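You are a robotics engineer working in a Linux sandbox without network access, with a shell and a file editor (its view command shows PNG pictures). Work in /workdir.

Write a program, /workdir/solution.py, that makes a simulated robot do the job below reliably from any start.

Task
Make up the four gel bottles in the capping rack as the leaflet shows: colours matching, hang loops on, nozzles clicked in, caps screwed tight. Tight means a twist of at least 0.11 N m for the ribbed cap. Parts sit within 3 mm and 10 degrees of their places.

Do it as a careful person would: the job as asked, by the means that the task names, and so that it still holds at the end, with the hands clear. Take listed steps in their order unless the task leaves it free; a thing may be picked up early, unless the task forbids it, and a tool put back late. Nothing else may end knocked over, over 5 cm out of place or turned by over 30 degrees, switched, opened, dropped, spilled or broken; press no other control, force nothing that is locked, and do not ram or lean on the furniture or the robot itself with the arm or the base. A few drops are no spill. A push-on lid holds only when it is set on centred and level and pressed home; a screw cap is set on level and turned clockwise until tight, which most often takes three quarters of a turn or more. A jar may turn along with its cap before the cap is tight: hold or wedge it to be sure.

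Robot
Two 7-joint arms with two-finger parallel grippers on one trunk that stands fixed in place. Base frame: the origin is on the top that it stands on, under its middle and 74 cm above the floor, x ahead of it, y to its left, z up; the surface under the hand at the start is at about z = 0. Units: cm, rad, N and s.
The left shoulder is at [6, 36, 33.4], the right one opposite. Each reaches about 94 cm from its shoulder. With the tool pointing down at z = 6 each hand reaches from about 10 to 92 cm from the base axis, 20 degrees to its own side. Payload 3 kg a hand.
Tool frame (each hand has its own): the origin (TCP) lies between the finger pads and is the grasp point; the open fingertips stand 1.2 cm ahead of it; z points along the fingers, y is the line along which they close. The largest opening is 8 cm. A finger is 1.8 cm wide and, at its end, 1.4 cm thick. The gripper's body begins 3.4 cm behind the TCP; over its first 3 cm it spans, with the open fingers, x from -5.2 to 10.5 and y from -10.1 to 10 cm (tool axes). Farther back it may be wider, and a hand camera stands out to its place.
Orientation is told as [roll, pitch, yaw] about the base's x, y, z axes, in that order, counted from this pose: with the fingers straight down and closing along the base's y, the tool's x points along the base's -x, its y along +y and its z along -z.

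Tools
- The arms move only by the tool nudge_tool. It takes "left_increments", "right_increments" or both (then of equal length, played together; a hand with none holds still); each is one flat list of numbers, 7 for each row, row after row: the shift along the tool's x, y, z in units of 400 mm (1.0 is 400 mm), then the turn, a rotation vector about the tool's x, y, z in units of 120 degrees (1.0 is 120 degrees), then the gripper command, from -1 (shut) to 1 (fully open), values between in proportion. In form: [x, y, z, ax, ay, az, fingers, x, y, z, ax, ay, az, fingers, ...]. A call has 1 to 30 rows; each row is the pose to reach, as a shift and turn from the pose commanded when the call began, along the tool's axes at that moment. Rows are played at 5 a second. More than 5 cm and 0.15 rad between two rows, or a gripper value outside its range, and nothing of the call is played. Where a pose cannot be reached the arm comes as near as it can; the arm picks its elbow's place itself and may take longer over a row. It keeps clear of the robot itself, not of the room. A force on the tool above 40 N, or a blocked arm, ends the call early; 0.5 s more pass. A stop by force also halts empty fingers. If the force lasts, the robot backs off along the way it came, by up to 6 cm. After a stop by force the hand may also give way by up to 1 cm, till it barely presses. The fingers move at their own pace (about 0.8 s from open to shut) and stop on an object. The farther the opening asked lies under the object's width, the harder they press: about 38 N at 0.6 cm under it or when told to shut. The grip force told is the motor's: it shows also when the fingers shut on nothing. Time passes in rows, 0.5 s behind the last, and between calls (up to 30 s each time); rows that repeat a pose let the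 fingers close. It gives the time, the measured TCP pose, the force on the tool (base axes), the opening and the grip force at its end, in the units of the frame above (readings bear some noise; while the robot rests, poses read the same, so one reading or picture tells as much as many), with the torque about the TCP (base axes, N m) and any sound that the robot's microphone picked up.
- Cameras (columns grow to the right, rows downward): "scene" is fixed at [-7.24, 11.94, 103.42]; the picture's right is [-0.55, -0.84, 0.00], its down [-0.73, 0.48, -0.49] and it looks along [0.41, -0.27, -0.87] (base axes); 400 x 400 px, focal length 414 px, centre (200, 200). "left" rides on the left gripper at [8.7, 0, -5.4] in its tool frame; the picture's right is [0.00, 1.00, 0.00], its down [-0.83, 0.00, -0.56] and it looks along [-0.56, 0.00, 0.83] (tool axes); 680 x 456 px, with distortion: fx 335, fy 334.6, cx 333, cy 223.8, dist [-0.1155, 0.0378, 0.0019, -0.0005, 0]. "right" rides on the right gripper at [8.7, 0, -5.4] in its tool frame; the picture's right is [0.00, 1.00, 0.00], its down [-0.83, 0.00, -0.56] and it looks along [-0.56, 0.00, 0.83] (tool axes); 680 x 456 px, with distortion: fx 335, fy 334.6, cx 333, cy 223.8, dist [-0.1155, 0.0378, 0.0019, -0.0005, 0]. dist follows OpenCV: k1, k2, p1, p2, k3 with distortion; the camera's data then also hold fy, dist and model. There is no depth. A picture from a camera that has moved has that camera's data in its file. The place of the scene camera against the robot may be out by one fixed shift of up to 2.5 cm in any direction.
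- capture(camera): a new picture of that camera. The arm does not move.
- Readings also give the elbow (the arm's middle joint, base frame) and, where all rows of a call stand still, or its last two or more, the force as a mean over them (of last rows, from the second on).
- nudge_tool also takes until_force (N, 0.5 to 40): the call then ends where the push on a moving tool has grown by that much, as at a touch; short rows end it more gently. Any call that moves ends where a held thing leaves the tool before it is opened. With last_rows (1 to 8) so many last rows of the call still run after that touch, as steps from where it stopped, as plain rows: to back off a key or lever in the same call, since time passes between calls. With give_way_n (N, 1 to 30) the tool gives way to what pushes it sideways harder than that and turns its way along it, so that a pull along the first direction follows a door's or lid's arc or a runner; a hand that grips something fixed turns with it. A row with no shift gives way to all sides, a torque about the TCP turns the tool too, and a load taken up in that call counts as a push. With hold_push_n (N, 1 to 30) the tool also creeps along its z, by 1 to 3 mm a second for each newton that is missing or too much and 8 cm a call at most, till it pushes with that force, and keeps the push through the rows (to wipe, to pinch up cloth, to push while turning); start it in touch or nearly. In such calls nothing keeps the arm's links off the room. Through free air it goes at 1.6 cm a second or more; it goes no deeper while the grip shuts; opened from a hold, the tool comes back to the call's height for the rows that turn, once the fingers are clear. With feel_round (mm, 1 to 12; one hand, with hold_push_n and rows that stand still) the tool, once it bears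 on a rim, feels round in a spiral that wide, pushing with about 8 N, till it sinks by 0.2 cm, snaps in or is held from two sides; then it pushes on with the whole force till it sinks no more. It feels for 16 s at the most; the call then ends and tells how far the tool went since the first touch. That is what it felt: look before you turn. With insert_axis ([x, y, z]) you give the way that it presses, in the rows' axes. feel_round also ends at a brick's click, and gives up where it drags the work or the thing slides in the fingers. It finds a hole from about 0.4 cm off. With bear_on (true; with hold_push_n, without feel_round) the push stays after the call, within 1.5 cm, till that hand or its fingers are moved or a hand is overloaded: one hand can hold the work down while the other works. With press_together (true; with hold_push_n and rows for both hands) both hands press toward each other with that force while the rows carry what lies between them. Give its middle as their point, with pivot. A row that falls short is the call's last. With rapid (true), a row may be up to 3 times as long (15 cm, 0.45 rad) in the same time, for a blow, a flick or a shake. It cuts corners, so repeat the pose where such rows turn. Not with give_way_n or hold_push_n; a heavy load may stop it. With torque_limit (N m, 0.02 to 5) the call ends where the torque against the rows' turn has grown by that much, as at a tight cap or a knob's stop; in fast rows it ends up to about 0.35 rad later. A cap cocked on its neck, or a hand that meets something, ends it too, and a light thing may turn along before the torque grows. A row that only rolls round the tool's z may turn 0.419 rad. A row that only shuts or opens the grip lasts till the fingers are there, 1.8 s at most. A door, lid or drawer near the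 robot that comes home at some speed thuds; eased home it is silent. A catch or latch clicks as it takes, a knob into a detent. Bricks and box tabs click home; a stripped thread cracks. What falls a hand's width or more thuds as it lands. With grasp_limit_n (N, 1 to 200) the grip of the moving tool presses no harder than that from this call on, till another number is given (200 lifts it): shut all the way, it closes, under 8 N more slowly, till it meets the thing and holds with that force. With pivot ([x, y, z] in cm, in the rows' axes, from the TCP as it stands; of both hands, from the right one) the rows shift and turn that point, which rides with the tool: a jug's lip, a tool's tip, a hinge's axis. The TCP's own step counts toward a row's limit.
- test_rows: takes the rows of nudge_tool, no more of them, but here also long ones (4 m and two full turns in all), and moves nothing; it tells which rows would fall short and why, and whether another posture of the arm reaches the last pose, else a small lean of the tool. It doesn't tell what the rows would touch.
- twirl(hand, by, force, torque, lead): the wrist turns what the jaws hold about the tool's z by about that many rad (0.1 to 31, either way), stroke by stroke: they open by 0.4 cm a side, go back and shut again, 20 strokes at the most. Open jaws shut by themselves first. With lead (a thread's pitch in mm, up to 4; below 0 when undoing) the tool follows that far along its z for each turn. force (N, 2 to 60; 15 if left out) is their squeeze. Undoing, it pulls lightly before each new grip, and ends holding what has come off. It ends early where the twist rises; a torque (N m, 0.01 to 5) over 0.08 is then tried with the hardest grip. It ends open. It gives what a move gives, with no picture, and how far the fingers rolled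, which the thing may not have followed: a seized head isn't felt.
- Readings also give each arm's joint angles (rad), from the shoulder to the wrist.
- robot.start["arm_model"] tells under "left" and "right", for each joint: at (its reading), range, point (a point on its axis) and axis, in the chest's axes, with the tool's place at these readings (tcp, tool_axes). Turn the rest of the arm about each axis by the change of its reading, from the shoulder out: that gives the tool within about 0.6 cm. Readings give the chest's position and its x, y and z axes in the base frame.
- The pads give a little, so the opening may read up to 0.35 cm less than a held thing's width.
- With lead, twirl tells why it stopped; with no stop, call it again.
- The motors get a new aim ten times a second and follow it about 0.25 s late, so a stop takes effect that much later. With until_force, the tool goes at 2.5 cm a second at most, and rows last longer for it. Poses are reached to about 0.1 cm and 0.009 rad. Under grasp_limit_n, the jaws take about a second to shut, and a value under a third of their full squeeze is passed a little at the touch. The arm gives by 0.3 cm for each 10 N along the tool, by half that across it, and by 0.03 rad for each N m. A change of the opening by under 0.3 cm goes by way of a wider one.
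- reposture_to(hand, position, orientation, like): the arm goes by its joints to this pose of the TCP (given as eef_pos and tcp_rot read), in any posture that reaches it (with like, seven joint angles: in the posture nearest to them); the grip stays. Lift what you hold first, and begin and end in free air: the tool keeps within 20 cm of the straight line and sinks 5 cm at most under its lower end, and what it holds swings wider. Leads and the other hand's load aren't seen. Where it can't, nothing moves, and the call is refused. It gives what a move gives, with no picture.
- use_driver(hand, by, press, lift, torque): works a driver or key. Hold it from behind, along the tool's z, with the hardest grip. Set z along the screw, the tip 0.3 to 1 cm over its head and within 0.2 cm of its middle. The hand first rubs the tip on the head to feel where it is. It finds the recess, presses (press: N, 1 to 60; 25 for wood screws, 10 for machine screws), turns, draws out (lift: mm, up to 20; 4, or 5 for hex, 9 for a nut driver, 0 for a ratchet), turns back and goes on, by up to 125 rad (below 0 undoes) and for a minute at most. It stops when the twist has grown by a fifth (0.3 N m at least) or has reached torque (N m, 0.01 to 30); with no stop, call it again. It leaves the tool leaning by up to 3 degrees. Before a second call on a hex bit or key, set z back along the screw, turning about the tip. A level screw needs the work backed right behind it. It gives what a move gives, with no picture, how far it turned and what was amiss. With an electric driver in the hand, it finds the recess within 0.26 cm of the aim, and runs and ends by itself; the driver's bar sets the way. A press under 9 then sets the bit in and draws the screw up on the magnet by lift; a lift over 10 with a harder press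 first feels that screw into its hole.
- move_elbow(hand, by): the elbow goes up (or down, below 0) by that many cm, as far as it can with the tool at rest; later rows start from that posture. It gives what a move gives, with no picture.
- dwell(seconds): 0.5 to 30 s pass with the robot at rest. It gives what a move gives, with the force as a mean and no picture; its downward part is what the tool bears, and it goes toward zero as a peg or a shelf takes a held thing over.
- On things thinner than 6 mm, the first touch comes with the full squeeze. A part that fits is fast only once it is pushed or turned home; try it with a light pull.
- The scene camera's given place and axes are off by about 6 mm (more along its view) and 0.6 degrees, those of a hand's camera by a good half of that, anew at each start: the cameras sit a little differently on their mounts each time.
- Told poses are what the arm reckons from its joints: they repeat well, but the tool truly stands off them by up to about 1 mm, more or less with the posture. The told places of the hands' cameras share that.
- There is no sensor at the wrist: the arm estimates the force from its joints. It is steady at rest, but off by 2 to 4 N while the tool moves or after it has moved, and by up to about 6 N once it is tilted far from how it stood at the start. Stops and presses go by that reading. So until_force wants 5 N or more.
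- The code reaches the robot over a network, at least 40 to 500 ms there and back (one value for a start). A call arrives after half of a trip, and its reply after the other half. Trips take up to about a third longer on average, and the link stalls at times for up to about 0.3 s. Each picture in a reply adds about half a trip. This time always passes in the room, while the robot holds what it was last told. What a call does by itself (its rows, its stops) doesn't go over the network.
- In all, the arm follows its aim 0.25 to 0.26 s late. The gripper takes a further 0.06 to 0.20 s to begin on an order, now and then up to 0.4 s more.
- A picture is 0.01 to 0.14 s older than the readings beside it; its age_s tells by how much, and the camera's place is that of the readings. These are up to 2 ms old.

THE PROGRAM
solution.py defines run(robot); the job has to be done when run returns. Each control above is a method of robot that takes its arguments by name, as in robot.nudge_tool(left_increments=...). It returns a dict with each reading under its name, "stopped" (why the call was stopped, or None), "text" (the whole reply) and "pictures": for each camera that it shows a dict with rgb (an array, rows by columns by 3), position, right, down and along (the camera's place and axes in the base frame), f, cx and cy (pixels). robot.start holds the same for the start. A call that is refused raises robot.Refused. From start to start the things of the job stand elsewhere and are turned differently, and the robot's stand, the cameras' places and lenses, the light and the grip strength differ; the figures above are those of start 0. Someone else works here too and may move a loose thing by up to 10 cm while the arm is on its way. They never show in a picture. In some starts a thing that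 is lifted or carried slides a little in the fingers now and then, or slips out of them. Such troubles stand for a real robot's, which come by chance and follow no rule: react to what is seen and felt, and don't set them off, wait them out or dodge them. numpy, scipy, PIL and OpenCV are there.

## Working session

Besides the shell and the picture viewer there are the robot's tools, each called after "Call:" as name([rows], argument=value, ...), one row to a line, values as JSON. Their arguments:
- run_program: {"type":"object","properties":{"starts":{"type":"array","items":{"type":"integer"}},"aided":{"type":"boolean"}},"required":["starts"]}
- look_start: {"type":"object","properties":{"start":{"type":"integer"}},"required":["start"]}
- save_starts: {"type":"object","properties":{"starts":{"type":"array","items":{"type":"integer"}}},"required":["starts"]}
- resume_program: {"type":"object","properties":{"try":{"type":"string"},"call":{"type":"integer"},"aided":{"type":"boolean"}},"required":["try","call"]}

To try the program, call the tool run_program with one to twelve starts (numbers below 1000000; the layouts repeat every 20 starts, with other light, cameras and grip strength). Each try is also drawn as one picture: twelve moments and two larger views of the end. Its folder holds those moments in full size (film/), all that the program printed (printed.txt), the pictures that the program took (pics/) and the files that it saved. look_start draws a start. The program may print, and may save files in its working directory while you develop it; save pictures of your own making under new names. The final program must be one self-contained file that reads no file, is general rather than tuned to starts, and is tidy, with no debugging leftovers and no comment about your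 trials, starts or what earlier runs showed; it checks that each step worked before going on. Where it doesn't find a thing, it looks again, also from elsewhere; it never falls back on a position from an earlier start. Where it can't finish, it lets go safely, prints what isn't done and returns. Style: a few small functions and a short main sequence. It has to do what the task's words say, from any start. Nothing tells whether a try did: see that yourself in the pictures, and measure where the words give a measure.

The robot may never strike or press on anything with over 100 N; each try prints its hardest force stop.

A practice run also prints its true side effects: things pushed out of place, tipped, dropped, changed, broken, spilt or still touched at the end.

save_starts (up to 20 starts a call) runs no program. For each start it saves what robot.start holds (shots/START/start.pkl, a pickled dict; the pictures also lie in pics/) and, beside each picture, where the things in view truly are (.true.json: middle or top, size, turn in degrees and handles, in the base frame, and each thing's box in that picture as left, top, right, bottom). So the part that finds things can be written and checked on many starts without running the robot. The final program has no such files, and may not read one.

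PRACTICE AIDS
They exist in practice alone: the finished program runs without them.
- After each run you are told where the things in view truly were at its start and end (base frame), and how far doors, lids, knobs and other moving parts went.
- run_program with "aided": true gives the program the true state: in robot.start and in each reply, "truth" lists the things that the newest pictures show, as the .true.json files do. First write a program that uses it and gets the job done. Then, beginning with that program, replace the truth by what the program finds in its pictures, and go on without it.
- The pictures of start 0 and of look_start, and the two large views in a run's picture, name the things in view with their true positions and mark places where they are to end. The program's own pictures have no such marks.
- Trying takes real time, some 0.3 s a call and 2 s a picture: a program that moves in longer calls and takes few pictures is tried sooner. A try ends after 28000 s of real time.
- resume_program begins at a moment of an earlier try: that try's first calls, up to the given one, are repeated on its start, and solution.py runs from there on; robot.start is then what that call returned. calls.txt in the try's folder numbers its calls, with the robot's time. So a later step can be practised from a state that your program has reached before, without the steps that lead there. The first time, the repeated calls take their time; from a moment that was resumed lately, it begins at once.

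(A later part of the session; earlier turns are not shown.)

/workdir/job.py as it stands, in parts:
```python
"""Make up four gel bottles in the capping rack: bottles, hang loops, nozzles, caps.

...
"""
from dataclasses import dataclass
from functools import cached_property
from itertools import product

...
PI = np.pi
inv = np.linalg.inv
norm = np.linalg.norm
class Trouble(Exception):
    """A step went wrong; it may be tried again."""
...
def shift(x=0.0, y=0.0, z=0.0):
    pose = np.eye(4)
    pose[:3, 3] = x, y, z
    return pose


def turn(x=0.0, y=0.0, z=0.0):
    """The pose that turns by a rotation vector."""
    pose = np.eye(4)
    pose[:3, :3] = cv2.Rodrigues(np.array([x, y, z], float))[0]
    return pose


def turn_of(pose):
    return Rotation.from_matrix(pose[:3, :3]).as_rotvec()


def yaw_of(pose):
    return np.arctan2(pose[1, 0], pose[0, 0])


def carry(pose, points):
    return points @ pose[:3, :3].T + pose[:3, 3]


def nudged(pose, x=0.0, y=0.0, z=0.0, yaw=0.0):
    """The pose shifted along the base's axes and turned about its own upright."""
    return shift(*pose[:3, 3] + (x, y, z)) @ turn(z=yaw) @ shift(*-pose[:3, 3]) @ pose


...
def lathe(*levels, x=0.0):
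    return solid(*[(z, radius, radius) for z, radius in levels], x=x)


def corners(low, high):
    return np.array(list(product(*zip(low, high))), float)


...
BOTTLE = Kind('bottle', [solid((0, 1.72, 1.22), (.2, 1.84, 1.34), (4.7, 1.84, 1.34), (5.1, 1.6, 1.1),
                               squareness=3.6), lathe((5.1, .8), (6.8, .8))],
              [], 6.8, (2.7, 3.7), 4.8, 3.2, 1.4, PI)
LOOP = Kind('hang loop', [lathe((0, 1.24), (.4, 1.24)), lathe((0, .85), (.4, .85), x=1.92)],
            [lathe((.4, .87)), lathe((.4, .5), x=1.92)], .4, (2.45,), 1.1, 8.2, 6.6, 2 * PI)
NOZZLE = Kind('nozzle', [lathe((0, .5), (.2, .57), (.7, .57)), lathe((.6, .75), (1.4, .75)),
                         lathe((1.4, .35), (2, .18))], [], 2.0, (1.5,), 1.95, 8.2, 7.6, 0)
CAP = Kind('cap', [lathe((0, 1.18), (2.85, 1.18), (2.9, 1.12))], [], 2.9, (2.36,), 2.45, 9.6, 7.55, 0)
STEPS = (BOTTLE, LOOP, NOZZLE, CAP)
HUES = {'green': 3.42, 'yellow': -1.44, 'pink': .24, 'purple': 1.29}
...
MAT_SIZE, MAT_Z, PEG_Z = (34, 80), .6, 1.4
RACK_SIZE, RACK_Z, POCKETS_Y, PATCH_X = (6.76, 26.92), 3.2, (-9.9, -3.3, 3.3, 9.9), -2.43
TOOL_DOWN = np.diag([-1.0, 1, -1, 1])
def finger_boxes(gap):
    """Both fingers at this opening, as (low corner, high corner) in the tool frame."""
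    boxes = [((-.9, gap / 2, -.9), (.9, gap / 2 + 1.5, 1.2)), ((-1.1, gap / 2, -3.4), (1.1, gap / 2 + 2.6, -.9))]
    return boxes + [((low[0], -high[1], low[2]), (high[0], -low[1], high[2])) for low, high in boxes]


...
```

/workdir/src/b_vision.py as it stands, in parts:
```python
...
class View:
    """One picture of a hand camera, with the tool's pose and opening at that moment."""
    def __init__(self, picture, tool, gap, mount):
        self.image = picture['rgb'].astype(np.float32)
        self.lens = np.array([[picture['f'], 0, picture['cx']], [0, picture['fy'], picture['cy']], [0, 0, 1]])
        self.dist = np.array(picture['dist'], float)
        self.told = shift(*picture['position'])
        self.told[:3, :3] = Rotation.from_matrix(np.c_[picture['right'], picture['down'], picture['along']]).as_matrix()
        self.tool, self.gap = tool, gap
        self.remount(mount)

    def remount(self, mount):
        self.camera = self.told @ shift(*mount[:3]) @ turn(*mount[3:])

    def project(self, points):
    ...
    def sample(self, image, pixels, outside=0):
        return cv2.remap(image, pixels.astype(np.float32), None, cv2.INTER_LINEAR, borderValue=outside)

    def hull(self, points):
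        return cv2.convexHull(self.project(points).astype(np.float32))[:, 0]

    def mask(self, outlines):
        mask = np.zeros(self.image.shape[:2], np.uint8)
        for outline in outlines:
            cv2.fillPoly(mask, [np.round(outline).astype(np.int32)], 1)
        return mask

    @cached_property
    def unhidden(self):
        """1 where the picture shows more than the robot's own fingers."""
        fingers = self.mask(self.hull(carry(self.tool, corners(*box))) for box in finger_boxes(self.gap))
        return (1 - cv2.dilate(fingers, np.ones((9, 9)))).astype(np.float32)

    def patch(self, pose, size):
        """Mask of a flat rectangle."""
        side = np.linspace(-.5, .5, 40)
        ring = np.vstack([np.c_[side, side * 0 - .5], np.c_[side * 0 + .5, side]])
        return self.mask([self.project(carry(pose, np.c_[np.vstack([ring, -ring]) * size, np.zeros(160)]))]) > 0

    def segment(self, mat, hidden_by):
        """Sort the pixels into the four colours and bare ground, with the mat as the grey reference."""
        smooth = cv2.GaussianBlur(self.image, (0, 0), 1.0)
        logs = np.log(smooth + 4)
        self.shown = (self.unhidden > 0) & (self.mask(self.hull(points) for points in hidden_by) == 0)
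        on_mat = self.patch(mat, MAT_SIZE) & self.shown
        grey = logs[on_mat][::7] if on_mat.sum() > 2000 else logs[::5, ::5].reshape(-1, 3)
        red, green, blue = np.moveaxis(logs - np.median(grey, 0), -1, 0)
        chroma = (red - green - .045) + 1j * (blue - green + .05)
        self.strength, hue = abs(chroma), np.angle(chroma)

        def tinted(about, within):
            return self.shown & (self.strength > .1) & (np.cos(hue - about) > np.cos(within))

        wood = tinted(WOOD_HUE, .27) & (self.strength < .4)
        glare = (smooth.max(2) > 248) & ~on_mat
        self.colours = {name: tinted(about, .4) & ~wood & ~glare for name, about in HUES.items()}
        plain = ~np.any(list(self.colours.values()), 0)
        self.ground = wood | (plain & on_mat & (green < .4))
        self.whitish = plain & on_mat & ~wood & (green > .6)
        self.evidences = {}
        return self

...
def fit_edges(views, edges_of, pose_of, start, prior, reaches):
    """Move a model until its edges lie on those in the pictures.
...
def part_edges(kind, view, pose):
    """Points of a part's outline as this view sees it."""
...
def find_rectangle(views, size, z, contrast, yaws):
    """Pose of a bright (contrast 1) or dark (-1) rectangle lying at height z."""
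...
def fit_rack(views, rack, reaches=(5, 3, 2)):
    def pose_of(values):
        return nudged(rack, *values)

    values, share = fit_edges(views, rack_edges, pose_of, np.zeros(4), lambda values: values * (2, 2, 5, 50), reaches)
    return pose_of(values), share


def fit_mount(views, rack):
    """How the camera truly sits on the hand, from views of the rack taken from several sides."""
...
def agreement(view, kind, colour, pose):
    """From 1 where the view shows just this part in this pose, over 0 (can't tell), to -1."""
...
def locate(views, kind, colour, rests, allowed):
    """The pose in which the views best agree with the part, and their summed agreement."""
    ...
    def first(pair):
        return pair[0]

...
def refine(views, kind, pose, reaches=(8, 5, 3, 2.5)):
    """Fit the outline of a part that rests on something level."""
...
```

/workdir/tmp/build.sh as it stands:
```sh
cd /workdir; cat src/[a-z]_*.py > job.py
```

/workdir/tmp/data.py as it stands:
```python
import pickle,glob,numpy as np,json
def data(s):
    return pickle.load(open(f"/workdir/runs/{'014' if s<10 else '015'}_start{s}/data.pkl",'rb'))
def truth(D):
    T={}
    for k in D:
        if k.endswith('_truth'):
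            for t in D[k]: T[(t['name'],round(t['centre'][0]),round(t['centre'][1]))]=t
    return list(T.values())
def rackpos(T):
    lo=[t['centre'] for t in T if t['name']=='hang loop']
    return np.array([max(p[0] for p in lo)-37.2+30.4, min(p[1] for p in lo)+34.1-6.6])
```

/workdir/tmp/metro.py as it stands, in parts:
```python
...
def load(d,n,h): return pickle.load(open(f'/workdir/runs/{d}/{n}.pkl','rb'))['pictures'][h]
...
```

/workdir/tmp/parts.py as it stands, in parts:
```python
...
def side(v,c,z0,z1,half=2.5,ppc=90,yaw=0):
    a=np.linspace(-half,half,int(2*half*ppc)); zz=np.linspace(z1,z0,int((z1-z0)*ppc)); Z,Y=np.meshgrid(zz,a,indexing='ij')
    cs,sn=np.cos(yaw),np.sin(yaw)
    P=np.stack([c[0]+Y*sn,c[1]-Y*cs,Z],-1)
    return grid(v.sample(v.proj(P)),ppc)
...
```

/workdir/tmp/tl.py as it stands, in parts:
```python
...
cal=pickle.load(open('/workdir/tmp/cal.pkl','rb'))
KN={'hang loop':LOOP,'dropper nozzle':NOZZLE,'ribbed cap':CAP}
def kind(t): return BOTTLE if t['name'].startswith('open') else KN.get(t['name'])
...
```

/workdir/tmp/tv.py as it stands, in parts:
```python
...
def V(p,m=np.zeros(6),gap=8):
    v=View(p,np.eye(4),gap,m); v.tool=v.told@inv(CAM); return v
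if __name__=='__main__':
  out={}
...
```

```bash
cd /workdir; df -h . | tail -1; du -sh runs; ls runs/009_start0/pics | head -8; ls runs/009_start0/pics | wc -l; cat runs/009_start0/pics/$(ls runs/009_start0/pics | grep json | tail -1) | head -c 700; echo; tail -25 runs/009_start0/printed.txt | cut -c1-250; python3 -c "
import pickle,cv2,numpy as np,sys
sys.path.insert(0,'tmp')
from tv import *
cal=pickle.load(open('tmp/cal.pkl','rb'))
I=[]
for s in (0,11):
    D=data(s); v=V(D['pole'],cal[s]['right'][1]); im=cv2.resize(np.clip(v.image[::-1,::-1,::-1]*1.6,0,255).astype(np.uint8),None,fx=2,fy=2)
    for x in (0,5,10):
      for z in (0,5,10,15,20,30):
        u=v.project(np.array([x,0,z])); p=(int(2*(679-u[0])),int(2*(455-u[1]))); cv2.circle(im,p,2,[(0,0,255),(0,255,0),(255,255,0)][x//5],-1); cv2.putText(im,str(z),(p[0]+20+x*8,p[1]),0,.4,[(0,0,255),(0,255,0),(255,255,0)][x//5])
    I.append(im[:,400:1000])
sc=cv2.imread('runs/015_start18/film/11_63s.png'); sc=cv2.resize(sc[150:400,250:450],(730,912),interpolation=cv2.INTER_CUBIC)
cv2.imwrite('tmp/a.png',np.hstack(I+[cv2.convertScaleAbs(sc,alpha=1.6)]))"
```

```text
/dev/vda        252G  2.1G   80G   3% /
666M	runs
051_right.json
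051_right.png
056_right.json
056_right.png
059_right.json
059_right.png
063_right.json
063_right.png
30
{"position": [39.07, -3.28, 15.3], "right": [-0.0006, -1.0, 0.0069], "down": [-0.8296, 0.0043, 0.5584], "along": [-0.5585, -0.0053, -0.8295], "f": 335.0, "cx": 333.0, "cy": 223.8, "fy": 334.6, "dist": [-0.1155, 0.0378, 0.0019, -0.0005, 0], "model": "radial", "age_s": 0.082}
    TEXT ["stopped in row 8 (right hand): the force on the tool changed by as much as was asked; the commanded pose now lies on the row's line, as far along as the tool got"]
push t 65.1 [30.46, -3.26, 9.83] [-0.002, -0.004, 0.003] F [1.1, 0.0, 1.9] M [0.0, 0.31, 0.12] gap 1.36 24.2 stop None
[30.45 -3.27  9.73]
push t 66.5 [30.48, -3.25, 9.8] [-0.002, -0.004, 0.003] F [-0.1, -0.2, 5.9] M [-0.06, 0.16, 0.1] gap 1.36 23.8 stop None
[30.45 -3.27  9.58]
push t 67.9 [30.44, -3.25, 9.76] [0.0, -0.004, 0.003] F [0.9, -0.9, 7.0] M [0.05, 0.29, 0.14] gap 1.36 24.2 stop None
[30.45 -3.27  9.43]
push t 69.3 [30.44, -3.24, 9.56] [0.0, -0.004, 0.003] F [0.0, -0.1, 6.4] M [0.06, 0.24, 0.18] gap 1.36 23.9 stop None
[30.45 -3.27  9.28]
push t 70.7 [30.44, -3.22, 9.44] [-0.002, -0.002, 0.003] F [-0.5, -3.4, 7.6] M [0.24, 0.21, 0.19] gap 1.36 24.1 stop None
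    TEXT ['heard: snap']
[30.45 -3.27  9.13]
relax t 72.8 [30.43, -3.29, 9.91] [-0.002, -0.002, 0.003] F [0.2, -2.6, -2.5] M [0.31, 0.12, 0.01] gap 1.36 23.5 stop None
open t 74.2 [30.43, -3.29, 9.9] [-0.002, -0.002, 0.003] F [0.7, -2.3, -2.7] M [0.32, 0.12, -0.06] gap 2.55 0.1 stop None
[44.78730808  1.17600583] 0.30493138985555024
   fine [-0.03 -0.03  0.01] [ 0.002 -0.004  0.005]
   fine [ 0.01 -0.    0.05] [-0.007  0.002 -0.005]
grip t 83.8 [44.78, 1.18, 3.04] [-0.003, -0.005, 2.065] F [-0.8, -0.9, 2.8] M [0.14, 0.06, 0.15] gap 2.3 30.1 stop None
lift t 85.1 [44.71, 1.16, 16.09] [-0.003, -0.003, 2.065] F [2.1, -0.7, 0.4] M [0.11, 0.29, -0.06] gap 2.3 30.6 stop None
   fine [0.02 0.06 0.  ] [ 0.002 -0.004  0.001]
   fine [-0.06 -0.03 -0.01] [-0.006  0.002  0.001]
   fine [0.04 0.04 0.01] [0.009 0.004 0.001]
above t 89.8 [30.39, -3.36, 12.29] [0.009, 0.004, 3.141] F [1.6, -0.5, 1.0] M [0.1, 0.31, 0.1] gap 2.3 30.1 stop None
down t 93.3 [30.43, -3.28, 9.92] [0.007, 0.004, 3.141] F [1.1, -1.2, 3.1] M [0.11, 0.2, 0.13] gap 2.3 30.1 stop stopped in row 14 (right hand): the force on the tool changed by as much as was asked; the commanded pose now lies on the row's line, as f
    TEXT ["stopped in row 14 (right hand): the force on the tool changed by as much as was asked; the commanded pose now lies on the row's line, as far along as the tool got"]
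```

View /workdir/tmp/a.png

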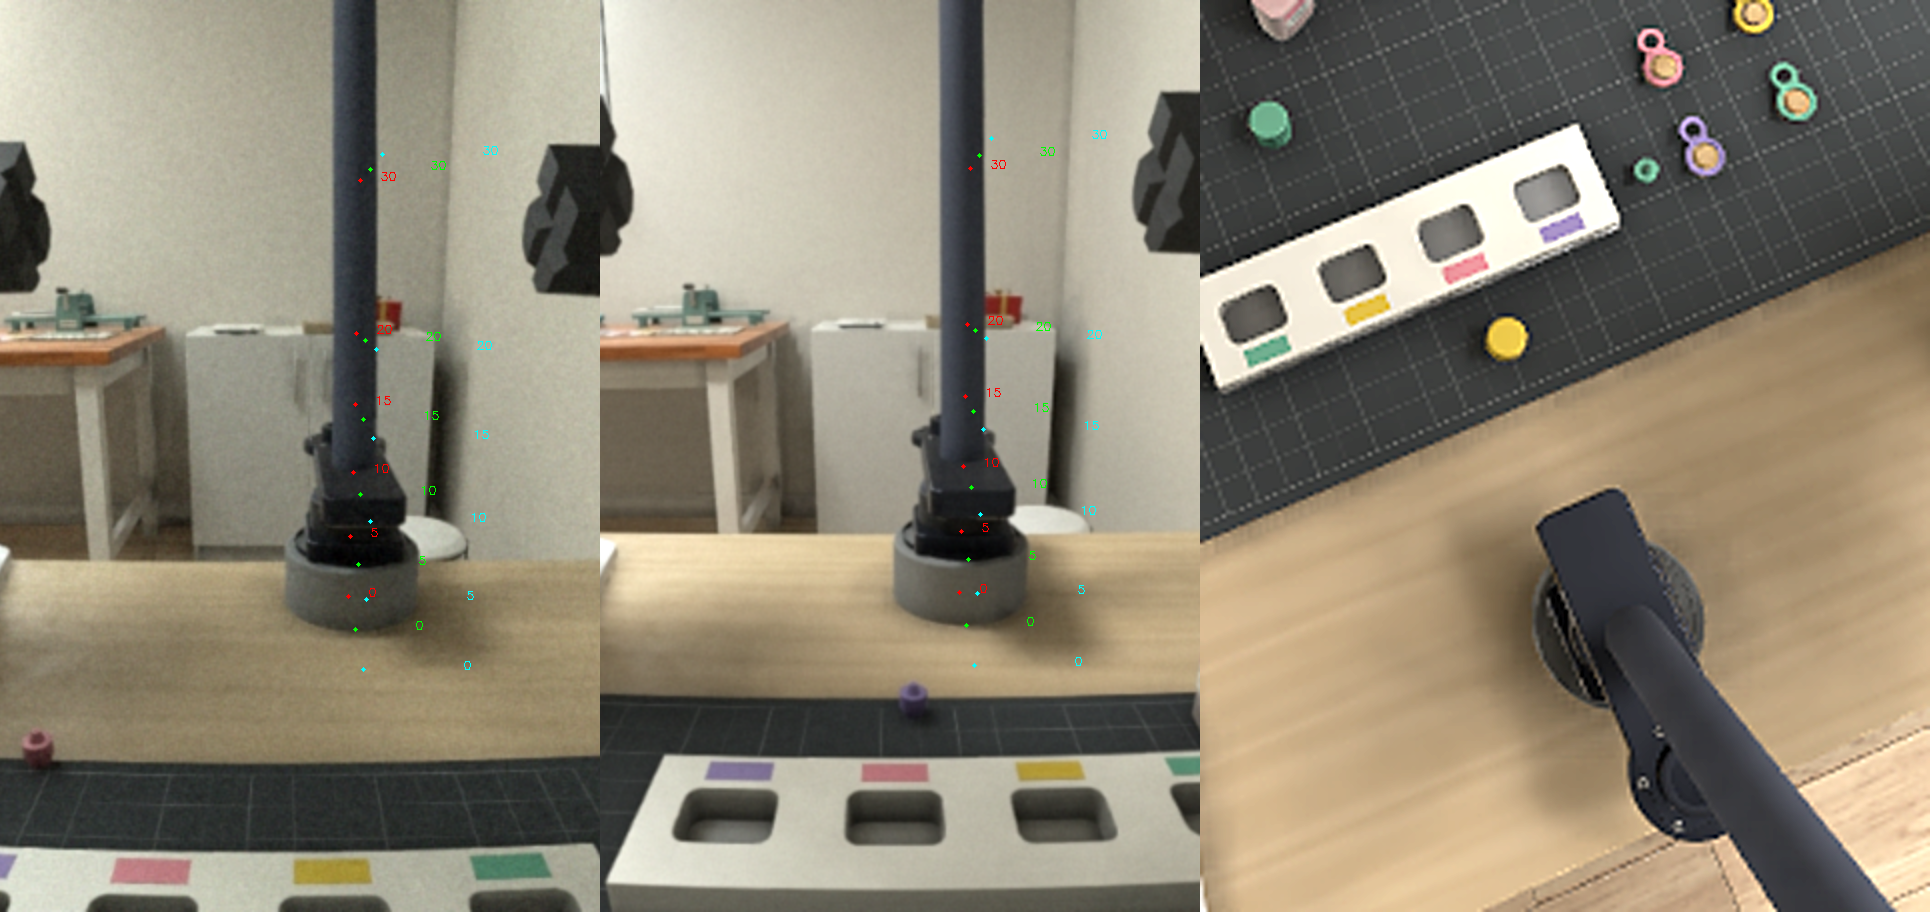

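```bash
cd /workdir; python3 - <<'E'
s=open('src/b_vision.py').read()
s=s.replace('''        self.tool, self.gap = tool, gap
        self.remount(mount)
''','''        self.tool = tool
        self.remount(mount)
        self.shown = np.ones(self.image.shape[:2], np.float32)
        self.hide(carry(tool, corners(*box)) for box in finger_boxes(gap))
''')
a=s.index("    @cached_property\n    def unhidden"); b=s.index("    def patch(")
s=s[:a]+'''    def hide(self, bodies):
        """Leave out the pixels in which these convex bodies stand."""
        self.shown = self.shown * (1 - cv2.dilate(self.mask(map(self.hull, bodies)), np.ones((7, 7))))
        return self

    def without(self, bodies):
        return copy(self).hide(bodies)

'''+s[b:]
s=s.replace("def segment(self, mat, hidden_by):","def segment(self, mat):")
s=s.replace("""        self.shown = (self.unhidden > 0) & (self.mask(self.hull(points) for points in hidden_by) == 0)
        on_mat = self.patch(mat, MAT_SIZE) & self.shown
""","""        shown = self.shown > 0
        on_mat = self.patch(mat, MAT_SIZE) & shown
""").replace("return self.shown & (self.strength","return shown & (self.strength").replace("unhidden","shown")
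open('src/b_vision.py','w').write(s)
s=open('src/a_shapes.py').read()
s=s.replace("from dataclasses import dataclass\nfrom functools import cached_property\n","from copy import copy\nfrom dataclasses import dataclass\n")
open('src/a_shapes.py','w').write(s)
E
cat > src/c_arm.py <<'E'

# ---------------------------------------------------------------- the arms

GRIP_FORCE = 24
HAND_BOXES = [((-2.5, -10.1, -11), (2.5, 10.1, -3.4)), ((-5.2, -1.7, -9), (0, 1.7, -4.3)),
              ((7, -1.8, -8.5), (10.6, 1.8, -3.6)), ((0, -2, -11), (10.6, 2, -6))]


class Arm:
    """One arm: its kinematics, its last readings and its plain moves."""

    def __init__(self, robot, side):
        self.robot, self.side, self.sign = robot, side, 1 if side == 'left' else -1
        model, chest = robot.start['arm_model'][side], shift(*robot.start['chest position'])
        chest[:3, :3] = np.transpose(robot.start['chest axes'])
        self.zero, self.limits = np.array(model['at']), np.array(model['range'])
        self.pivots = carry(chest, np.array(model['point']))
        self.axes = np.array(model['axis']) @ chest[:3, :3].T
        self.axes /= norm(self.axes, axis=1, keepdims=True)
        self.tip = chest @ shift(*model['tcp'])
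        self.tip[:3, :3] = Rotation.from_matrix(chest[:3, :3] @ np.transpose(model['tool_axes'])).as_matrix()
        self.mount = np.zeros(6)    # correction of the camera's told pose
        self.rack = None            # the rack's pose as this arm reckons it
        self.load = None            # points of the held part, in the tool frame
        self.fingers = 1.0
        self.note(robot.start)
        self.aim = self.tool

    def forward(self, joints):
        """The tool's pose, and a point on each joint's axis with its direction."""
        turns = Rotation.from_rotvec(self.axes * (joints - self.zero)[:, None]).as_matrix()
        pose, pivots, axes = np.eye(4), [], []
        for pivot, axis, rotation in zip(self.pivots, self.axes, turns):
            pivots.append(carry(pose, pivot))
            axes.append(pose[:3, :3] @ axis)
            pose[:3, 3] += pose[:3, :3] @ (pivot - rotation @ pivot)
            pose[:3, :3] = pose[:3, :3] @ rotation
        return pose @ self.tip, np.array(pivots), np.array(axes)

    def solve(self, tool, near=None):
        """Joint angles for a pose, elbow up and well inside their ranges, or None."""
        out = carry(tool, np.array([0, 0, -20.6])) - self.pivots[1]
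        if not 22 < norm(out) < 83:
            return None
        bearing = np.arctan2(out[1], out[0])
        roll = self.sign * (yaw_of(tool @ turn(z=-PI / 2)) - PI / 2 - bearing)
        middle = self.limits[6].mean()
        roll = (roll - middle + PI) % (2 * PI) + middle - PI
        joints = np.array([-self.sign * bearing, .3, 0, 2.1, 0, .8, roll] if near is None else near)
        for _ in range(20):
            pose, pivots, axes = self.forward(joints)
            error = np.r_[(tool - pose)[:3, 3] / 40, cv2.Rodrigues((tool @ inv(pose))[:3, :3])[0].ravel()]
            if norm(error) < 5e-4:
                inside = np.all(abs(joints - self.limits.mean(1)) < np.ptp(self.limits, axis=1) / 2 - .06)
                return joints if inside and joints[3] > .6 and joints[5] > .25 and abs(joints[4]) < 1.5 else None
            jacobian = np.vstack([np.cross(axes, pose[:3, 3] - pivots).T / 40, axes.T]) * (1, 1, 0, 1, 1, 1, 1)
            step = jacobian.T @ np.linalg.solve(jacobian @ jacobian.T + 1e-4 * np.eye(6), error)
            joints = joints + step * min(1, .6 / abs(step).max())
        return None

    def links(self, joints):
        """The tool's pose, and spheres (x, y, z, radius) round the links from the elbow on."""
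        tool, pivots, axes = self.forward(joints)
        elbow, wrist = pivots[3], pivots[5]
        return tool, np.array([[*centre, radius] for centre, radius in [
            (elbow + 4.5 * axes[3], 7.5), (elbow - 4.5 * axes[3], 7.5), (pivots[2], 7),
            (.7 * elbow + .3 * wrist, 7), (.35 * elbow + .65 * wrist + 6 * axes[5], 6.5),
            (wrist + 7 * axes[5], 6.5), (wrist, 6.5),
            (carry(tool, np.array([0, 0, -22])), 5.8), (carry(tool, np.array([0, 0, -14])), 5.3)]])

    def column(self):
        """Spheres round the upright foot of the arm."""
        return np.array([[*self.pivots[1][:2], z, 7.5] for z in range(0, 36, 5)])

    def body(self):
        """Spheres round the whole arm as it stands, for the other one to keep clear of."""
        tool, pivots, axes = self.forward(self.joints)
        upper = [[*pivots[1] + side * 5.5 * axes[1], 7.5] for side in (1, -1)] + [[*pivots[1:3].mean(0), 7.5]]
        hand = carry(tool, np.vstack([corners(*box) for box in HAND_BOXES + finger_boxes(self.gap)]))
        return np.vstack([self.column(), upper, self.links(self.joints)[1], np.c_[hand, np.full(len(hand), 2)]])

    def note(self, reply):
        self.reply = reply
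        self.joints = np.array(reply[self.side + '_joint angles'], float)
        self.gap = reply[self.side + '_finger_gap']
        self.tool = shift(*reply[self.side + '_eef_pos'])
        self.tool[:3, :3] = Rotation.from_euler('xyz', reply[self.side + '_tcp_rot']).as_matrix() @ TOOL_DOWN[:3, :3]

    def call(self, control, **arguments):
        """Use one of the robot's controls; returns why it stopped early, or ''."""
        try:
            self.note(getattr(self.robot, control)(**arguments))
        except self.robot.Refused as refusal:
            raise Trouble(f'the {self.side} arm refused a move: {refusal}') from None
        return self.reply['stopped'] or ''

    def swing(self, tool, joints):
        """Go to a pose by the joints, through free air."""
        angles = Rotation.from_matrix((tool @ TOOL_DOWN)[:3, :3]).as_euler('xyz')
        stopped = self.call('reposture_to', hand=self.side, position=tool[:3, 3].tolist(),
                            orientation=angles.tolist(), like=joints.tolist())
        self.aim = self.tool if stopped else tool
        if stopped:
            raise Trouble(stopped)

    def move(self, tool, step=2.5, turn_step=.12, rest=0, **stops):
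        """Go straight to a pose; returns whether one of the asked stops ended the move."""
        way = inv(self.aim) @ tool
        row = np.r_[way[:3, 3] / 40, turn_of(way) / np.radians(120)]
        count = int(np.clip(np.ceil(max(norm(way[:3, 3]) / step, norm(turn_of(way)) / turn_step)), 1, 30 - rest))
        rows = [[*row * min(k / count, 1), self.fingers] for k in range(1, count + rest + 1)]
        stopped = self.call('nudge_tool', **{self.side + '_increments': np.ravel(rows).tolist()}, **stops)
        if 'line' in stopped:
            self.aim = nudged(tool, z=self.tool[2, 3] - tool[2, 3])
        else:
            self.aim = self.tool if stopped else tool
        if stopped and not (stops and 'asked' in stopped):
            raise Trouble(stopped)
        return bool(stopped)

    def rise_to(self, z):
        if z > self.tool[2, 3] + .1:
            self.move(nudged(self.aim, z=z - self.aim[2, 3]))

    def open(self, gap):
        self.fingers, self.load = min(gap / 4 - 1, 1), None
        if abs(self.gap - gap) > .2:
            self.move(self.aim, rest=1)

    def shut(self):
        self.fingers = -1.0
        self.move(self.aim, rest=1, grasp_limit_n=GRIP_FORCE)

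    def look(self):
        return View(self.robot.capture(camera=self.side)['pictures'][self.side], self.tool, self.gap, self.mount)

E
cat > src/d_bench.py <<'E'

# ---------------------------------------------------------------- the bench and the planning

LEAST_CLEARANCE = .25
FINGER_PLAY = 1.1
HOVER_Z = 12


@dataclass(eq=False)
class Part:
    kind: Kind
    colour: str
    pose: np.ndarray = None     # None while it is held or not found
    done: bool = False

    def __str__(self):
        return f'{self.colour} {self.kind.name}'

    def bodies(self):
        return [carry(self.pose, body) for body in self.kind.solids]


@dataclass
class Plan:
    arm: Arm
    grasp: np.ndarray           # the tool's pose in the part's frame
    width: float
    home_yaw: float             # the part's turn against the rack when it is home
    cost: float


def box_distance(boxes, pose, spheres):
    """Least distance from boxes, given in the frame of a pose, to spheres."""
    centres = carry(inv(pose), spheres[:, :3])
    near = norm(centres, axis=1) < 22 + spheres[:, 3]
    low, high = np.array(boxes).transpose(1, 0, 2)[:, :, None]
    beyond = np.maximum(np.maximum(low - centres[near], centres[near] - high), 0)
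    return (norm(beyond, axis=2) - spheres[near, 3]).min(initial=9)


class Bench:
    """What is known of the work place, and moves that keep clear of it."""

    def __init__(self, robot):
        self.arms = Arm(robot, 'right'), Arm(robot, 'left')
        self.parts = [Part(kind, colour) for kind in STEPS for colour in HUES]
        self.mat = None
        self.pockets = {}       # colour: y along the rack
        self.pegs = []
        self.active = None

    def other(self, arm):
        return self.arms[arm is self.arms[0]]

    def home(self, part, rack, yaw=0.0):
        return rack @ shift(0, self.pockets[part.colour], part.kind.home_z - RACK_Z) @ turn(z=yaw)

    def obstacles(self, arm, ignore=()):
        """Spheres for the robot's other members, and points for all that stands on the mat."""
        points = [body[::2] for part in self.parts if part.pose is not None and part not in ignore
                  for body in part.bodies()]
        points += [carry(peg, lathe((0, 1.1), (.8, .7))[::4]) for peg in self.pegs
                   if all(part.pose is None or norm((part.pose - peg)[:2, 3]) > 1 for part in ignore)]
        rack = arm.rack if arm.rack is not None else self.other(arm).rack
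        if rack is not None:
            grid = product(np.linspace(-.5, .5, 8) * RACK_SIZE[0], np.linspace(-.5, .5, 36) * RACK_SIZE[1], [0])
            points.append(carry(rack, np.array(list(grid))))
        points = np.vstack(points + [np.zeros((0, 3))])
        trunk = [(0, 0, 2, 5.3), (3.5, 0, 10, 3.5)] + [(0, 0, z, 2.5) for z in range(8, 100, 4)]
        members = np.vstack([trunk, arm.column(), self.other(arm).body()]) + (0, 0, 0, 1.2)
        return np.vstack([members, np.c_[points, np.zeros(len(points))]])

    def room_distance(self, points):
        """Distance to the side wall, the back wall, the leaflet that leans on it and the shelf above."""
        x, y, z = (points - ((30.9, -6.6, 0) if self.mat is None else (*self.mat[:2, 3], 0))).T
        return np.min([59.5 - y, 37.5 - x, .58 * z - .815 * (x - 18.2),
                       np.hypot(np.maximum(15 - x, 0), np.maximum(73 - z, 0))], 0)

    def hand_clearance(self, tool, gap, obstacles, load=None):
        boxes = HAND_BOXES + finger_boxes(gap) + ([] if load is None else [(load.min(0), load.max(0))])
        outer = carry(tool, np.vstack([corners(*box) for box in HAND_BOXES]))
        return min(box_distance(boxes, tool, obstacles), self.room_distance(outer).min(), outer[:, 2].min() - MAT_Z)

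    def link_clearance(self, spheres, obstacles):
        apart = norm(spheres[:, None, :3] - obstacles[:, :3], axis=2) - spheres[:, 3:] - obstacles[:, 3]
        return min(apart.min(), (self.room_distance(spheres[:, :3]) - spheres[:, 3]).min() - 1)

    def reaches(self, arm, tool, obstacles):
        """Whether the arm can come straight down to this pose from the hover height."""
        joints = None
        for pose in (tool, nudged(tool, z=max(HOVER_Z + 4 - tool[2, 3], 0))):
            joints = arm.solve(pose, joints)
            if joints is None or self.link_clearance(arm.links(joints)[1], obstacles) < 0:
                return False
        return True

    def way_is_clear(self, arm, postures, obstacles):
        def clearance(joints):
            tool, spheres = arm.links(joints)
            return min(self.hand_clearance(tool, arm.gap, obstacles, arm.load), self.link_clearance(spheres, obstacles))

        least = min(.8, clearance(postures[0]) - .1, max(clearance(postures[-1]) - .1, 0))
        return all(clearance(joints) >= least for a, b in zip(postures, postures[1:])
                   for joints in np.linspace(a, b, 2 + int(max(abs(b - a) * (35, 35, 20, 25, 10, 10, 6)))))

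    def travel(self, arm, tool):
        """Take an arm to a pose in free air, by way of higher points if need be."""
        obstacles = self.obstacles(arm)
        here, there = nudged(arm.tool, z=7), nudged(tool, z=7)
        hubs = [shift(37, y * arm.sign, z) @ TOOL_DOWN for y, z in ((30, 32), (12, 28))]
        for way in ([], [here], [there], [here, there], hubs[:1], hubs[1:], [here, hubs[0], there],
                    [here, hubs[1], there]):
            poses = way + [tool]
            postures = [arm.solve(pose) for pose in poses]
            if all(joints is not None for joints in postures) and \
                    self.way_is_clear(arm, [arm.joints] + postures, obstacles):
                for pose, joints in zip(poses, postures):
                    arm.swing(pose, joints)
                return
        raise Trouble(f'the {arm.side} arm has no clear way to {tool[:3, 3].round(1)}')

    def parking(self, arm):
        return shift(32, 35 * arm.sign, 53) @ TOOL_DOWN

    def park(self, arm):
        if norm((arm.tool - self.parking(arm))[:3, 3]) > 2:
            self.travel(arm, self.parking(arm))

    def engage(self, arm):
        """One arm works at a time; the other waits out of the way."""
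        self.park(self.other(arm))
        self.active = arm
        return arm

    def obstacles_when_engaged(self, arm, ignore):
        other = self.other(arm)
        joints, other.joints = other.joints, other.solve(self.parking(other))
        obstacles = self.obstacles(arm, ignore)
        other.joints = joints
        return obstacles

    def descent_clearance(self, tool, width, obstacles):
        return min(self.hand_clearance(nudged(tool, z=z), width + FINGER_PLAY, obstacles) for z in (0, 2.5, 5, 9))

    def grasps(self, part):
        """Ways to hold a part that stands upright, as (cost, grasp, width)."""
        kind = part.kind
        if kind is BOTTLE:
            sides = [(k * PI / 2, kind.widths[k % 2], 2.5 * (k % 2)) for k in range(4)]
        elif kind is LOOP:
            sides = [(k * PI + off, kind.widths[0], 3 * abs(off)) for k in (0, 1) for off in np.arange(-3, 4) * .15]
        else:
            sides = [(k * PI / 12, kind.widths[0], 0) for k in range(24)]
        for (yaw, width, cost), lean in product(sides, (0, .15, -.15, .3, -.3, .45)):
            z = kind.grip_z + 1.2 * (np.cos(lean) - 1) + .6 * abs(np.sin(lean))
            yield cost + 12 * abs(lean), turn(z=yaw) @ shift(z=z) @ turn(y=lean) @ TOOL_DOWN, width

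    def plan(self, part):
        """The best arm and grasp that both pick the part up and bring it home, or None."""
        stack = [other for other in self.parts if other.colour == part.colour and other.done]
        options = []
        for arm in self.arms:
            at_pick, at_home = (self.obstacles_when_engaged(arm, [part] + more) for more in ([], stack))
            reach = norm(part.pose[:2, 3] - arm.pivots[1, :2])
            extra = (arm is not self.active) + max(reach - 66, 0) / 4
            options += [(cost + extra, arm, grasp, width, at_pick, at_home) for cost, grasp, width in self.grasps(part)]
        best = None
        for cost, arm, grasp, width, at_pick, at_home in sorted(options, key=lambda option: option[0]):
            if best and cost >= best.cost:
                break
            room = self.descent_clearance(part.pose @ grasp, width, at_pick)
            cost += 5 * max(1 - room, 0)
            if room < LEAST_CLEARANCE or (best and cost >= best.cost) or not self.reaches(arm, part.pose @ grasp, at_pick):
                continue
            yaws = np.arange(0, 2 * PI, part.kind.repeat) if part.kind.repeat else \
                np.array([0, 6, 1, 5, 7, 11, 2, 4, 8, 10, 3, 9]) * PI / 6 - yaw_of(grasp)
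            for yaw in yaws:
                tool = self.home(part, arm.rack, yaw) @ grasp
                if self.descent_clearance(tool, width, at_home) > LEAST_CLEARANCE and self.reaches(arm, tool, at_home):
                    best = Plan(arm, grasp, width, yaw, cost)
                    break
        return best

E
cat > src/e_job.py <<'E'

# ---------------------------------------------------------------- finding things

def racked_bodies(bench):
    return [body for part in bench.parts if part.done for body in part.bodies()]


def of_the_mat(bench, view):
    """The view, segmented, without the rack and what stands in it."""
    rack = carry(bench.arms[0].rack, corners((-3.7, -13.8, MAT_Z - RACK_Z), (3.7, 13.8, 0)))
    return view.without([rack] + racked_bodies(bench)).segment(bench.mat)


def rests(part):
    """The ways in which a part may rest on the mat."""
    return [shift(z=PEG_Z if part.kind is LOOP else MAT_Z)]


def spot(bench, part, views):
    """Where the views show a part on the mat, apart from the others, or None."""
    others = [other for other in bench.parts if other is not part and other.pose is not None]
    taken = np.array([body.mean(0) for other in others for body in other.bodies()]).reshape(-1, 3)

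    def allowed(pose):
        return np.all(abs(carry(inv(bench.mat), pose[:3, 3])[:2]) < np.add(MAT_SIZE, 3) / 2) and \
            np.all(norm(taken[:, :2] - pose[:2, 3], axis=1) > 1.7)

    pose, value = locate(views, part.kind, part.colour, rests(part), allowed)
    return pose if value > .25 else None


def from_above(x, y):
    """The tool pose from which the camera looks straight down on a place."""
    return shift(x, y, 41) @ turn(y=.59) @ TOOL_DOWN @ shift(-8.7, 0, 5.4)


def calibrate(bench, arm, rack):
    """Find how this arm's camera sits and where it sees the rack; returns the views taken."""
    views = []
    for x, y, z, yaw in ((0, -6, 17, 0), (2, 0, 12, .7), (2, 0, 17, 1.6), (0, 6, 14, PI)):
        bench.travel(arm, nudged(rack @ shift(x, y * arm.sign, z - RACK_Z), yaw=-yaw * arm.sign) @ TOOL_DOWN)
        views.append(arm.look())
    arm.rack, arm.mount, share = fit_mount(views, rack)
    if share < .6:
        raise Trouble(f'the {arm.side} camera does not see the rack clearly')
    return views


def read_patches(bench, rack, views):
    """Which pocket has which colour; returns the rack's pose with the patches on its -x side."""
    views = [view.without([]).segment(bench.mat) for view in views]
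    pockets = {}
    for y in POCKETS_Y:
        patch = carry(rack, corners((PATCH_X - .3, y - 1, 0), (PATCH_X + .3, y + 1, 0)))[None]
        votes = {colour: sum(view.sample(np.float32(view.colours[colour]), view.project(patch)).sum() for view in views)
                 for colour in HUES}
        pockets[max(votes, key=votes.get)] = y
    if len(pockets) < len(POCKETS_Y):
        raise Trouble('the colour patches of the rack cannot be told apart')
    return pockets


def get_bearings(bench):
    """Find the mat, the rack and the parts, and calibrate both cameras."""
    right, left = bench.arms
    bench.engage(right)
    views = []
    for y in (-24, 4):
        bench.travel(right, from_above(37, y))
        views.append(right.look())
    rack = find_rectangle(views, RACK_SIZE, RACK_Z, 1, np.arange(-.6, .61, .1))
    bench.mat = find_rectangle(views, MAT_SIZE, MAT_Z, -1, [0])
    if rack is None or bench.mat is None:
        raise Trouble('the rack on its mat is not in view')
    rack = nudged(fit_rack(views, rack, (6, 4, 2))[0])
    rack[2, 3] = RACK_Z
    close = calibrate(bench, right, rack)
    for view in views:
        view.remount(right.mount)
    bench.mat = find_rectangle(views, MAT_SIZE, MAT_Z, -1, [0])
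    bench.pockets = read_patches(bench, right.rack, views + close)
    close += calibrate(bench, bench.engage(left), right.rack)
    for y in (8, 28):
        bench.travel(left, from_above(*bench.mat[:2, 3] + (3, y)))
        views.append(left.look())
    search(bench, [of_the_mat(bench, view) for view in views])
    bench.pegs = [part.pose for part in bench.parts if part.kind is LOOP and part.pose is not None]


def lookouts(bench):
    """Tool poses from which to search the mat: from above, then lower and from both sides."""
    x, y = bench.mat[:2, 3]
    yield from (from_above(x + 3, y + along) for along in (0, 25, -25))
    for along, yaw in product((27, 9, -9, -27), (0, PI)):
        yield shift(x + 3 - 6 * np.cos(yaw), y + along, 24) @ turn(z=yaw) @ TOOL_DOWN


def search(bench, views=(), wanted=None):
    """Look from one place after another until the missing parts are found."""
    views, places = list(views), lookouts(bench)
    while True:
        missing = [part for part in wanted or bench.parts if part.pose is None]
        for part in sorted(missing, key=lambda part: part.kind is NOZZLE) if len(views) > 1 else ():
            part.pose = spot(bench, part, views)
        place = next(places, None)
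        if place is None or all(part.pose is not None for part in missing):
            return
        for arm in (bench.active, bench.other(bench.active)):
            if bench.reaches(arm, place, bench.obstacles_when_engaged(arm, ())):
                bench.travel(bench.engage(arm), place)
                views.append(of_the_mat(bench, arm.look()))
                break


def refresh(bench, view):
    """Follow loose parts that this view shows to have been moved."""
    for part in bench.parts:
        if not part.done:
            here = -1 if part.pose is None else agreement(view, part.kind, part.colour, part.pose)
            if here < .3:
                pose = spot(bench, part, [view])
                if pose is not None or here < -.3:
                    part.pose = pose


# ---------------------------------------------------------------- handling a part

def sight(bench, part, plan):
    """Come down over a part and measure its pose; returns False if the plan no longer holds."""
    arm, kind, planned = plan.arm, part.kind, part.pose
    arm.open(plan.width + FINGER_PLAY)
    bench.travel(arm, nudged(planned @ plan.grasp, z=HOVER_Z + 2 - (planned @ plan.grasp)[2, 3]))
    views = []
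    for rise in (None, max(body[:, 2].max() for body in part.bodies()) + 2.3):
        if rise:
            tool = part.pose @ plan.grasp
            arm.move(nudged(tool, z=rise - tool[2, 3]))
        views.append(of_the_mat(bench, arm.look()))
        refresh(bench, views[-1])
        if part.pose is None or norm((part.pose - planned)[:3, 3]) > 1.5:
            return False
        pose, share = refine(views, kind, part.pose)
        if share < .4 or agreement(views[-1], kind, part.colour, pose) < .25:
            part.pose = None
            return False
        part.pose = pose
        room = bench.descent_clearance(pose @ plan.grasp, plan.width, bench.obstacles(arm, [part]))
        if room < LEAST_CLEARANCE / 2:
            return False
    return True


def pick_up(bench, part, plan):
    """Grip the part and lift it; returns a view of it in the fingers, taken before the lift."""
    arm, tool = plan.arm, part.pose @ plan.grasp
    arm.move(nudged(tool, z=arm.aim[2, 3] - tool[2, 3] - .3))
    if arm.move(tool, step=.5, until_force=8):
        raise Trouble(f'the fingers met something on the way to the {part}')
    arm.shut()
    pose, part.pose = part.pose, None
    if abs(arm.gap - plan.width + .1) > .35:
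        raise Trouble(f'the fingers did not close on the {part}')
    held = inv(arm.tool) @ pose
    plan.grasp = inv(shift(y=-held[1, 3]) @ held)
    arm.load = carry(inv(plan.grasp), np.vstack(part.kind.solids))
    view = arm.look()
    arm.rise_to(HOVER_Z + plan.grasp[2, 3])
    return view


def in_hand(view, part, grasp):
    """The grasp as a view of the held part shows it."""
    def pose_of(values):
        return view.tool @ shift(values[0], 0, values[1]) @ turn(y=values[2]) @ inv(grasp)

    values, share = fit_edges([view], lambda view, at: part_edges(part.kind, view, at), pose_of, np.zeros(3),
                              lambda values: values * (3, 3, 5), (12, 8, 5, 3, 2.5))
    return values, share


def insert(bench, part, plan, gripped):
    """Bring the held part home and let go of it there."""
    arm, kind = plan.arm, part.kind
    bench.travel(arm, nudged(bench.home(part, arm.rack, plan.home_yaw), z=HOVER_Z - kind.home_z) @ plan.grasp)
    view = arm.look()
    in_hand(gripped, part, plan.grasp), in_hand(view, part, plan.grasp)
    rack, share = fit_rack([view.without(racked_bodies(bench) + [carry(arm.tool, arm.load)])], arm.rack)
    if share < .5:
        rack = arm.rack
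    home = bench.home(part, rack, plan.home_yaw)
    ring = [(np.cos(k * PI / 3), np.sin(k * PI / 3)) for k in (0, 3, 1, 4, 2, 5)]
    for x, y in [(0, 0)] + [np.multiply(way, size) for size in (.09, .18) for way in ring]:
        tool = nudged(home, x, y) @ plan.grasp
        arm.move(nudged(tool, z=kind.entry_z - kind.home_z + .6))
        arm.move(nudged(tool, z=-.4), step=.15 if kind is NOZZLE else .25, until_force=7)
        short = (arm.tool - tool)[2, 3]
        if kind is NOZZLE and short < .5:
            snapped = 'snap' in arm.reply['text']
            if not snapped:
                arm.move(nudged(tool, z=-.8), step=.1, until_force=12)
                snapped = 'snap' in arm.reply['text']
            if snapped:
                break
        elif short < .5:
            break
    else:
        raise Trouble(f'the {part} does not go home')
    arm.move(nudged(arm.aim, z=arm.tool[2, 3] - arm.aim[2, 3]))
    part.pose, part.done = nudged(home, x, y), True
    if kind is CAP:
        tighten(bench, part, plan)
    arm.open(plan.width + FINGER_PLAY)
    arm.rise_to(HOVER_Z + 2)
    arm.look()


def tighten(bench, part, plan):
    arm = plan.arm
    if plan.grasp[2, 2] > -.995:
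        arm.open(plan.width + FINGER_PLAY)
        arm.move(nudged(part.pose, z=CAP.grip_z) @ turn(z=yaw_of(plan.grasp) + PI) @ TOOL_DOWN)
    for _ in range(3):
        stopped = arm.call('twirl', hand=arm.side, by=16, force=20, torque=.2, lead=2.5)
        arm.aim, arm.fingers, arm.load = arm.tool, arm.gap / 4 - 1, None
        if 'torque' in stopped:
            return
    raise Trouble(f'the {part} does not get tight')


def recover(bench):
    arm = bench.active
    arm.open(min(arm.gap + FINGER_PLAY, 8))
    arm.rise_to(HOVER_Z + 2)


def do_step(bench, kind):
    """Bring the four parts of one kind home, the easiest first."""
    for _ in range(14):
        left = [part for part in bench.parts if part.kind is kind and not part.done]
        if not left:
            return
        try:
            search(bench, wanted=left)
            plans = [(part, bench.plan(part)) for part in left if part.pose is not None]
            plans = [(part, plan) for part, plan in plans if plan]
            if not plans:
                raise Trouble(f'no {kind.name} can be reached')
            part, plan = min(plans, key=lambda pair: pair[1].cost)
            bench.engage(plan.arm)
            if sight(bench, part, plan):
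                insert(bench, part, plan, pick_up(bench, part, plan))
            else:
                plan.arm.rise_to(HOVER_Z + 2)
        except Trouble as trouble:
            print('Trouble:', trouble)
            recover(bench)
    raise Trouble(f'not every {kind.name} is in its place')


def run(robot):
    bench = Bench(robot)
    try:
        get_bearings(bench)
        for kind in STEPS:
            do_step(bench, kind)
    except Trouble as trouble:
        print('Giving up:', trouble)
    for arm in bench.arms:
        bench.park(arm)
    print('Not done:', ', '.join(str(part) for part in bench.parts if not part.done) or 'nothing')
E
sh tmp/build.sh
cat > tmp/tp.py <<'E'
# offline planning test with true layouts
from tv import *
import job
KN={'hang loop':LOOP,'dropper nozzle':NOZZLE,'ribbed cap':CAP}
def kind(t): return BOTTLE if t['name'].startswith('open') else KN.get(t['name'])
class Fake:
    class Refused(Exception): pass
    def __init__(s,n): s.start=pickle.load(open(f'/workdir/shots/{n}/start.pkl','rb'))
def swing(self,tool,joints): self.tool=self.aim=tool; self.joints=joints; N[0]+=1
Arm.swing=swing; N=[0]
def mk(s):
    b=Bench(Fake(s)); T=truth(data(s)); rk=rackpos(T)
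    b.engage(b.arms[0])
    for y in (-24,4): b.travel(b.arms[0],from_above(37,y))
    b.mat=shift(rk[0]+5.5,rk[1],.6); b.pockets=dict(zip(HUES,POCKETS_Y[::-1]))
    for a in b.arms:
        b.engage(a); a.rack=rack=shift(*rk,3.2)
        for x, y, z, yaw in ((0, -6, 17, 0), (2, 0, 12, .7), (2, 0, 17, 1.6), (0, 6, 14, PI)):
            b.travel(a, nudged(rack @ shift(x, y * a.sign, z - RACK_Z), yaw=-yaw * a.sign) @ TOOL_DOWN)
    for y in (8, 28): b.travel(a, from_above(*b.mat[:2, 3] + (3, y)))
    for k in STEPS:
        ts=[t for t in T if kind(t) is k]
        if k is BOTTLE: ts.sort(key=lambda t:['mint','lemon','rose','lavender'].index(t['name'].split()[1]))
        if k is LOOP: ts=[dict(centre=[rk[0]+x+.75,rk[1]+y],yaw=0) for x,y in ((-.5,-27.5),(6,-27.5),(5,-20.5),(-1.5,-20.5))]
        for p,t in zip([p for p in b.parts if p.kind is k],ts): p.pose=shift(t['centre'][0]-.75*(k is LOOP),t['centre'][1],1.4 if k is LOOP else .6)@turn(z=np.radians(t['yaw']))
    b.pegs=[p.pose for p in b.parts if p.kind is LOOP]
    return b
if __name__=='__main__':
  for s in map(int,sys.argv[1:] or range(20)):
    t0=time.time(); N[0]=0; out=''
    try:
      b=mk(s); out=f'[{N[0]}] '
      for k in STEPS:
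        for i in range(4):
            left=[p for p in b.parts if p.kind is k and not p.done]
            pl=[(p,b.plan(p)) for p in left]; ok=[x for x in pl if x[1]]
            if not ok: out+=f' !!{left[0]} {left[0].pose[:2,3].round(1)} '; left[0].done=True; left[0].pose=b.home(left[0],b.arms[0].rack); continue
            p,pl=min(ok,key=lambda x:x[1].cost); a=b.engage(pl.arm); a.gap=pl.width+1.1; t=p.pose@pl.grasp
            b.travel(a,nudged(t,z=14-t[2,3])); p.pose=None; a.load=carry(inv(pl.grasp),np.vstack(k.solids)); a.gap=pl.width
            t=nudged(t,z=HOVER_Z+pl.grasp[2,3]-t[2,3]); a.swing(t,a.solve(t))
            h=b.home(p,a.rack,pl.home_yaw); b.travel(a,nudged(h,z=HOVER_Z-k.home_z)@pl.grasp); p.pose=h; p.done=True; a.load=None
            lean=np.degrees(np.arccos(-pl.grasp[2,2]))
            out+=a.side[0].upper()+(f'({pl.cost:.1f},{lean:.0f}d)' if pl.cost>2.4 else '')
        out+=' '
    except Trouble as e: out+=f' TROUBLE {e}'
    print(s,round(time.time()-t0,1),N[0],out)
E
cd tmp; python3 tp.py
```

```text
0 0.1 4  TROUBLE the right arm has no clear way to [30.4 -0.6 17. ]
1 0.1 4  TROUBLE the right arm has no clear way to [30.4  4.4 17. ]
2 0.0 0  TROUBLE the left arm has no clear way to [32. 35. 53.]
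3 0.1 7  TROUBLE the right arm has no clear way to [30.4 -2.6 14. ]
4 0.1 4  TROUBLE the right arm has no clear way to [30.4 -0.6 17. ]
5 0.0 0  TROUBLE the left arm has no clear way to [32. 35. 53.]
6 0.1 4  TROUBLE the right arm has no clear way to [30.4  9.4 17. ]
7 0.1 6  TROUBLE the right arm has no clear way to [30.4 -2.6 14. ]
8 0.0 0  TROUBLE the left arm has no clear way to [32. 35. 53.]
9 0.1 4  TROUBLE the right arm has no clear way to [30.4 -0.6 17. ]
10 0.1 4  TROUBLE the right arm has no clear way to [30.4  4.4 17. ]
11 0.1 4  TROUBLE the right arm has no clear way to [25.4  4.4 17. ]
12 0.1 4  TROUBLE the right arm has no clear way to [25.4  4.4 17. ]
13 0.1 4  TROUBLE the right arm has no clear way to [30.4 -0.6 17. ]
14 0.1 4  TROUBLE the right arm has no clear way to [30.4  9.4 17. ]
15 0.1 4  TROUBLE the right arm has no clear way to [30.4 19.4 17. ]
16 0.0 0  TROUBLE the left arm has no clear way to [32. 35. 53.]
17 0.1 4  TROUBLE the right arm has no clear way to [30.4  9.4 17. ]
18 0.1 7  TROUBLE the right arm has no clear way to [25.4 -2.6 14. ]
19 0.1 4  TROUBLE the right arm has no clear way to [25.4 14.4 17. ]
```

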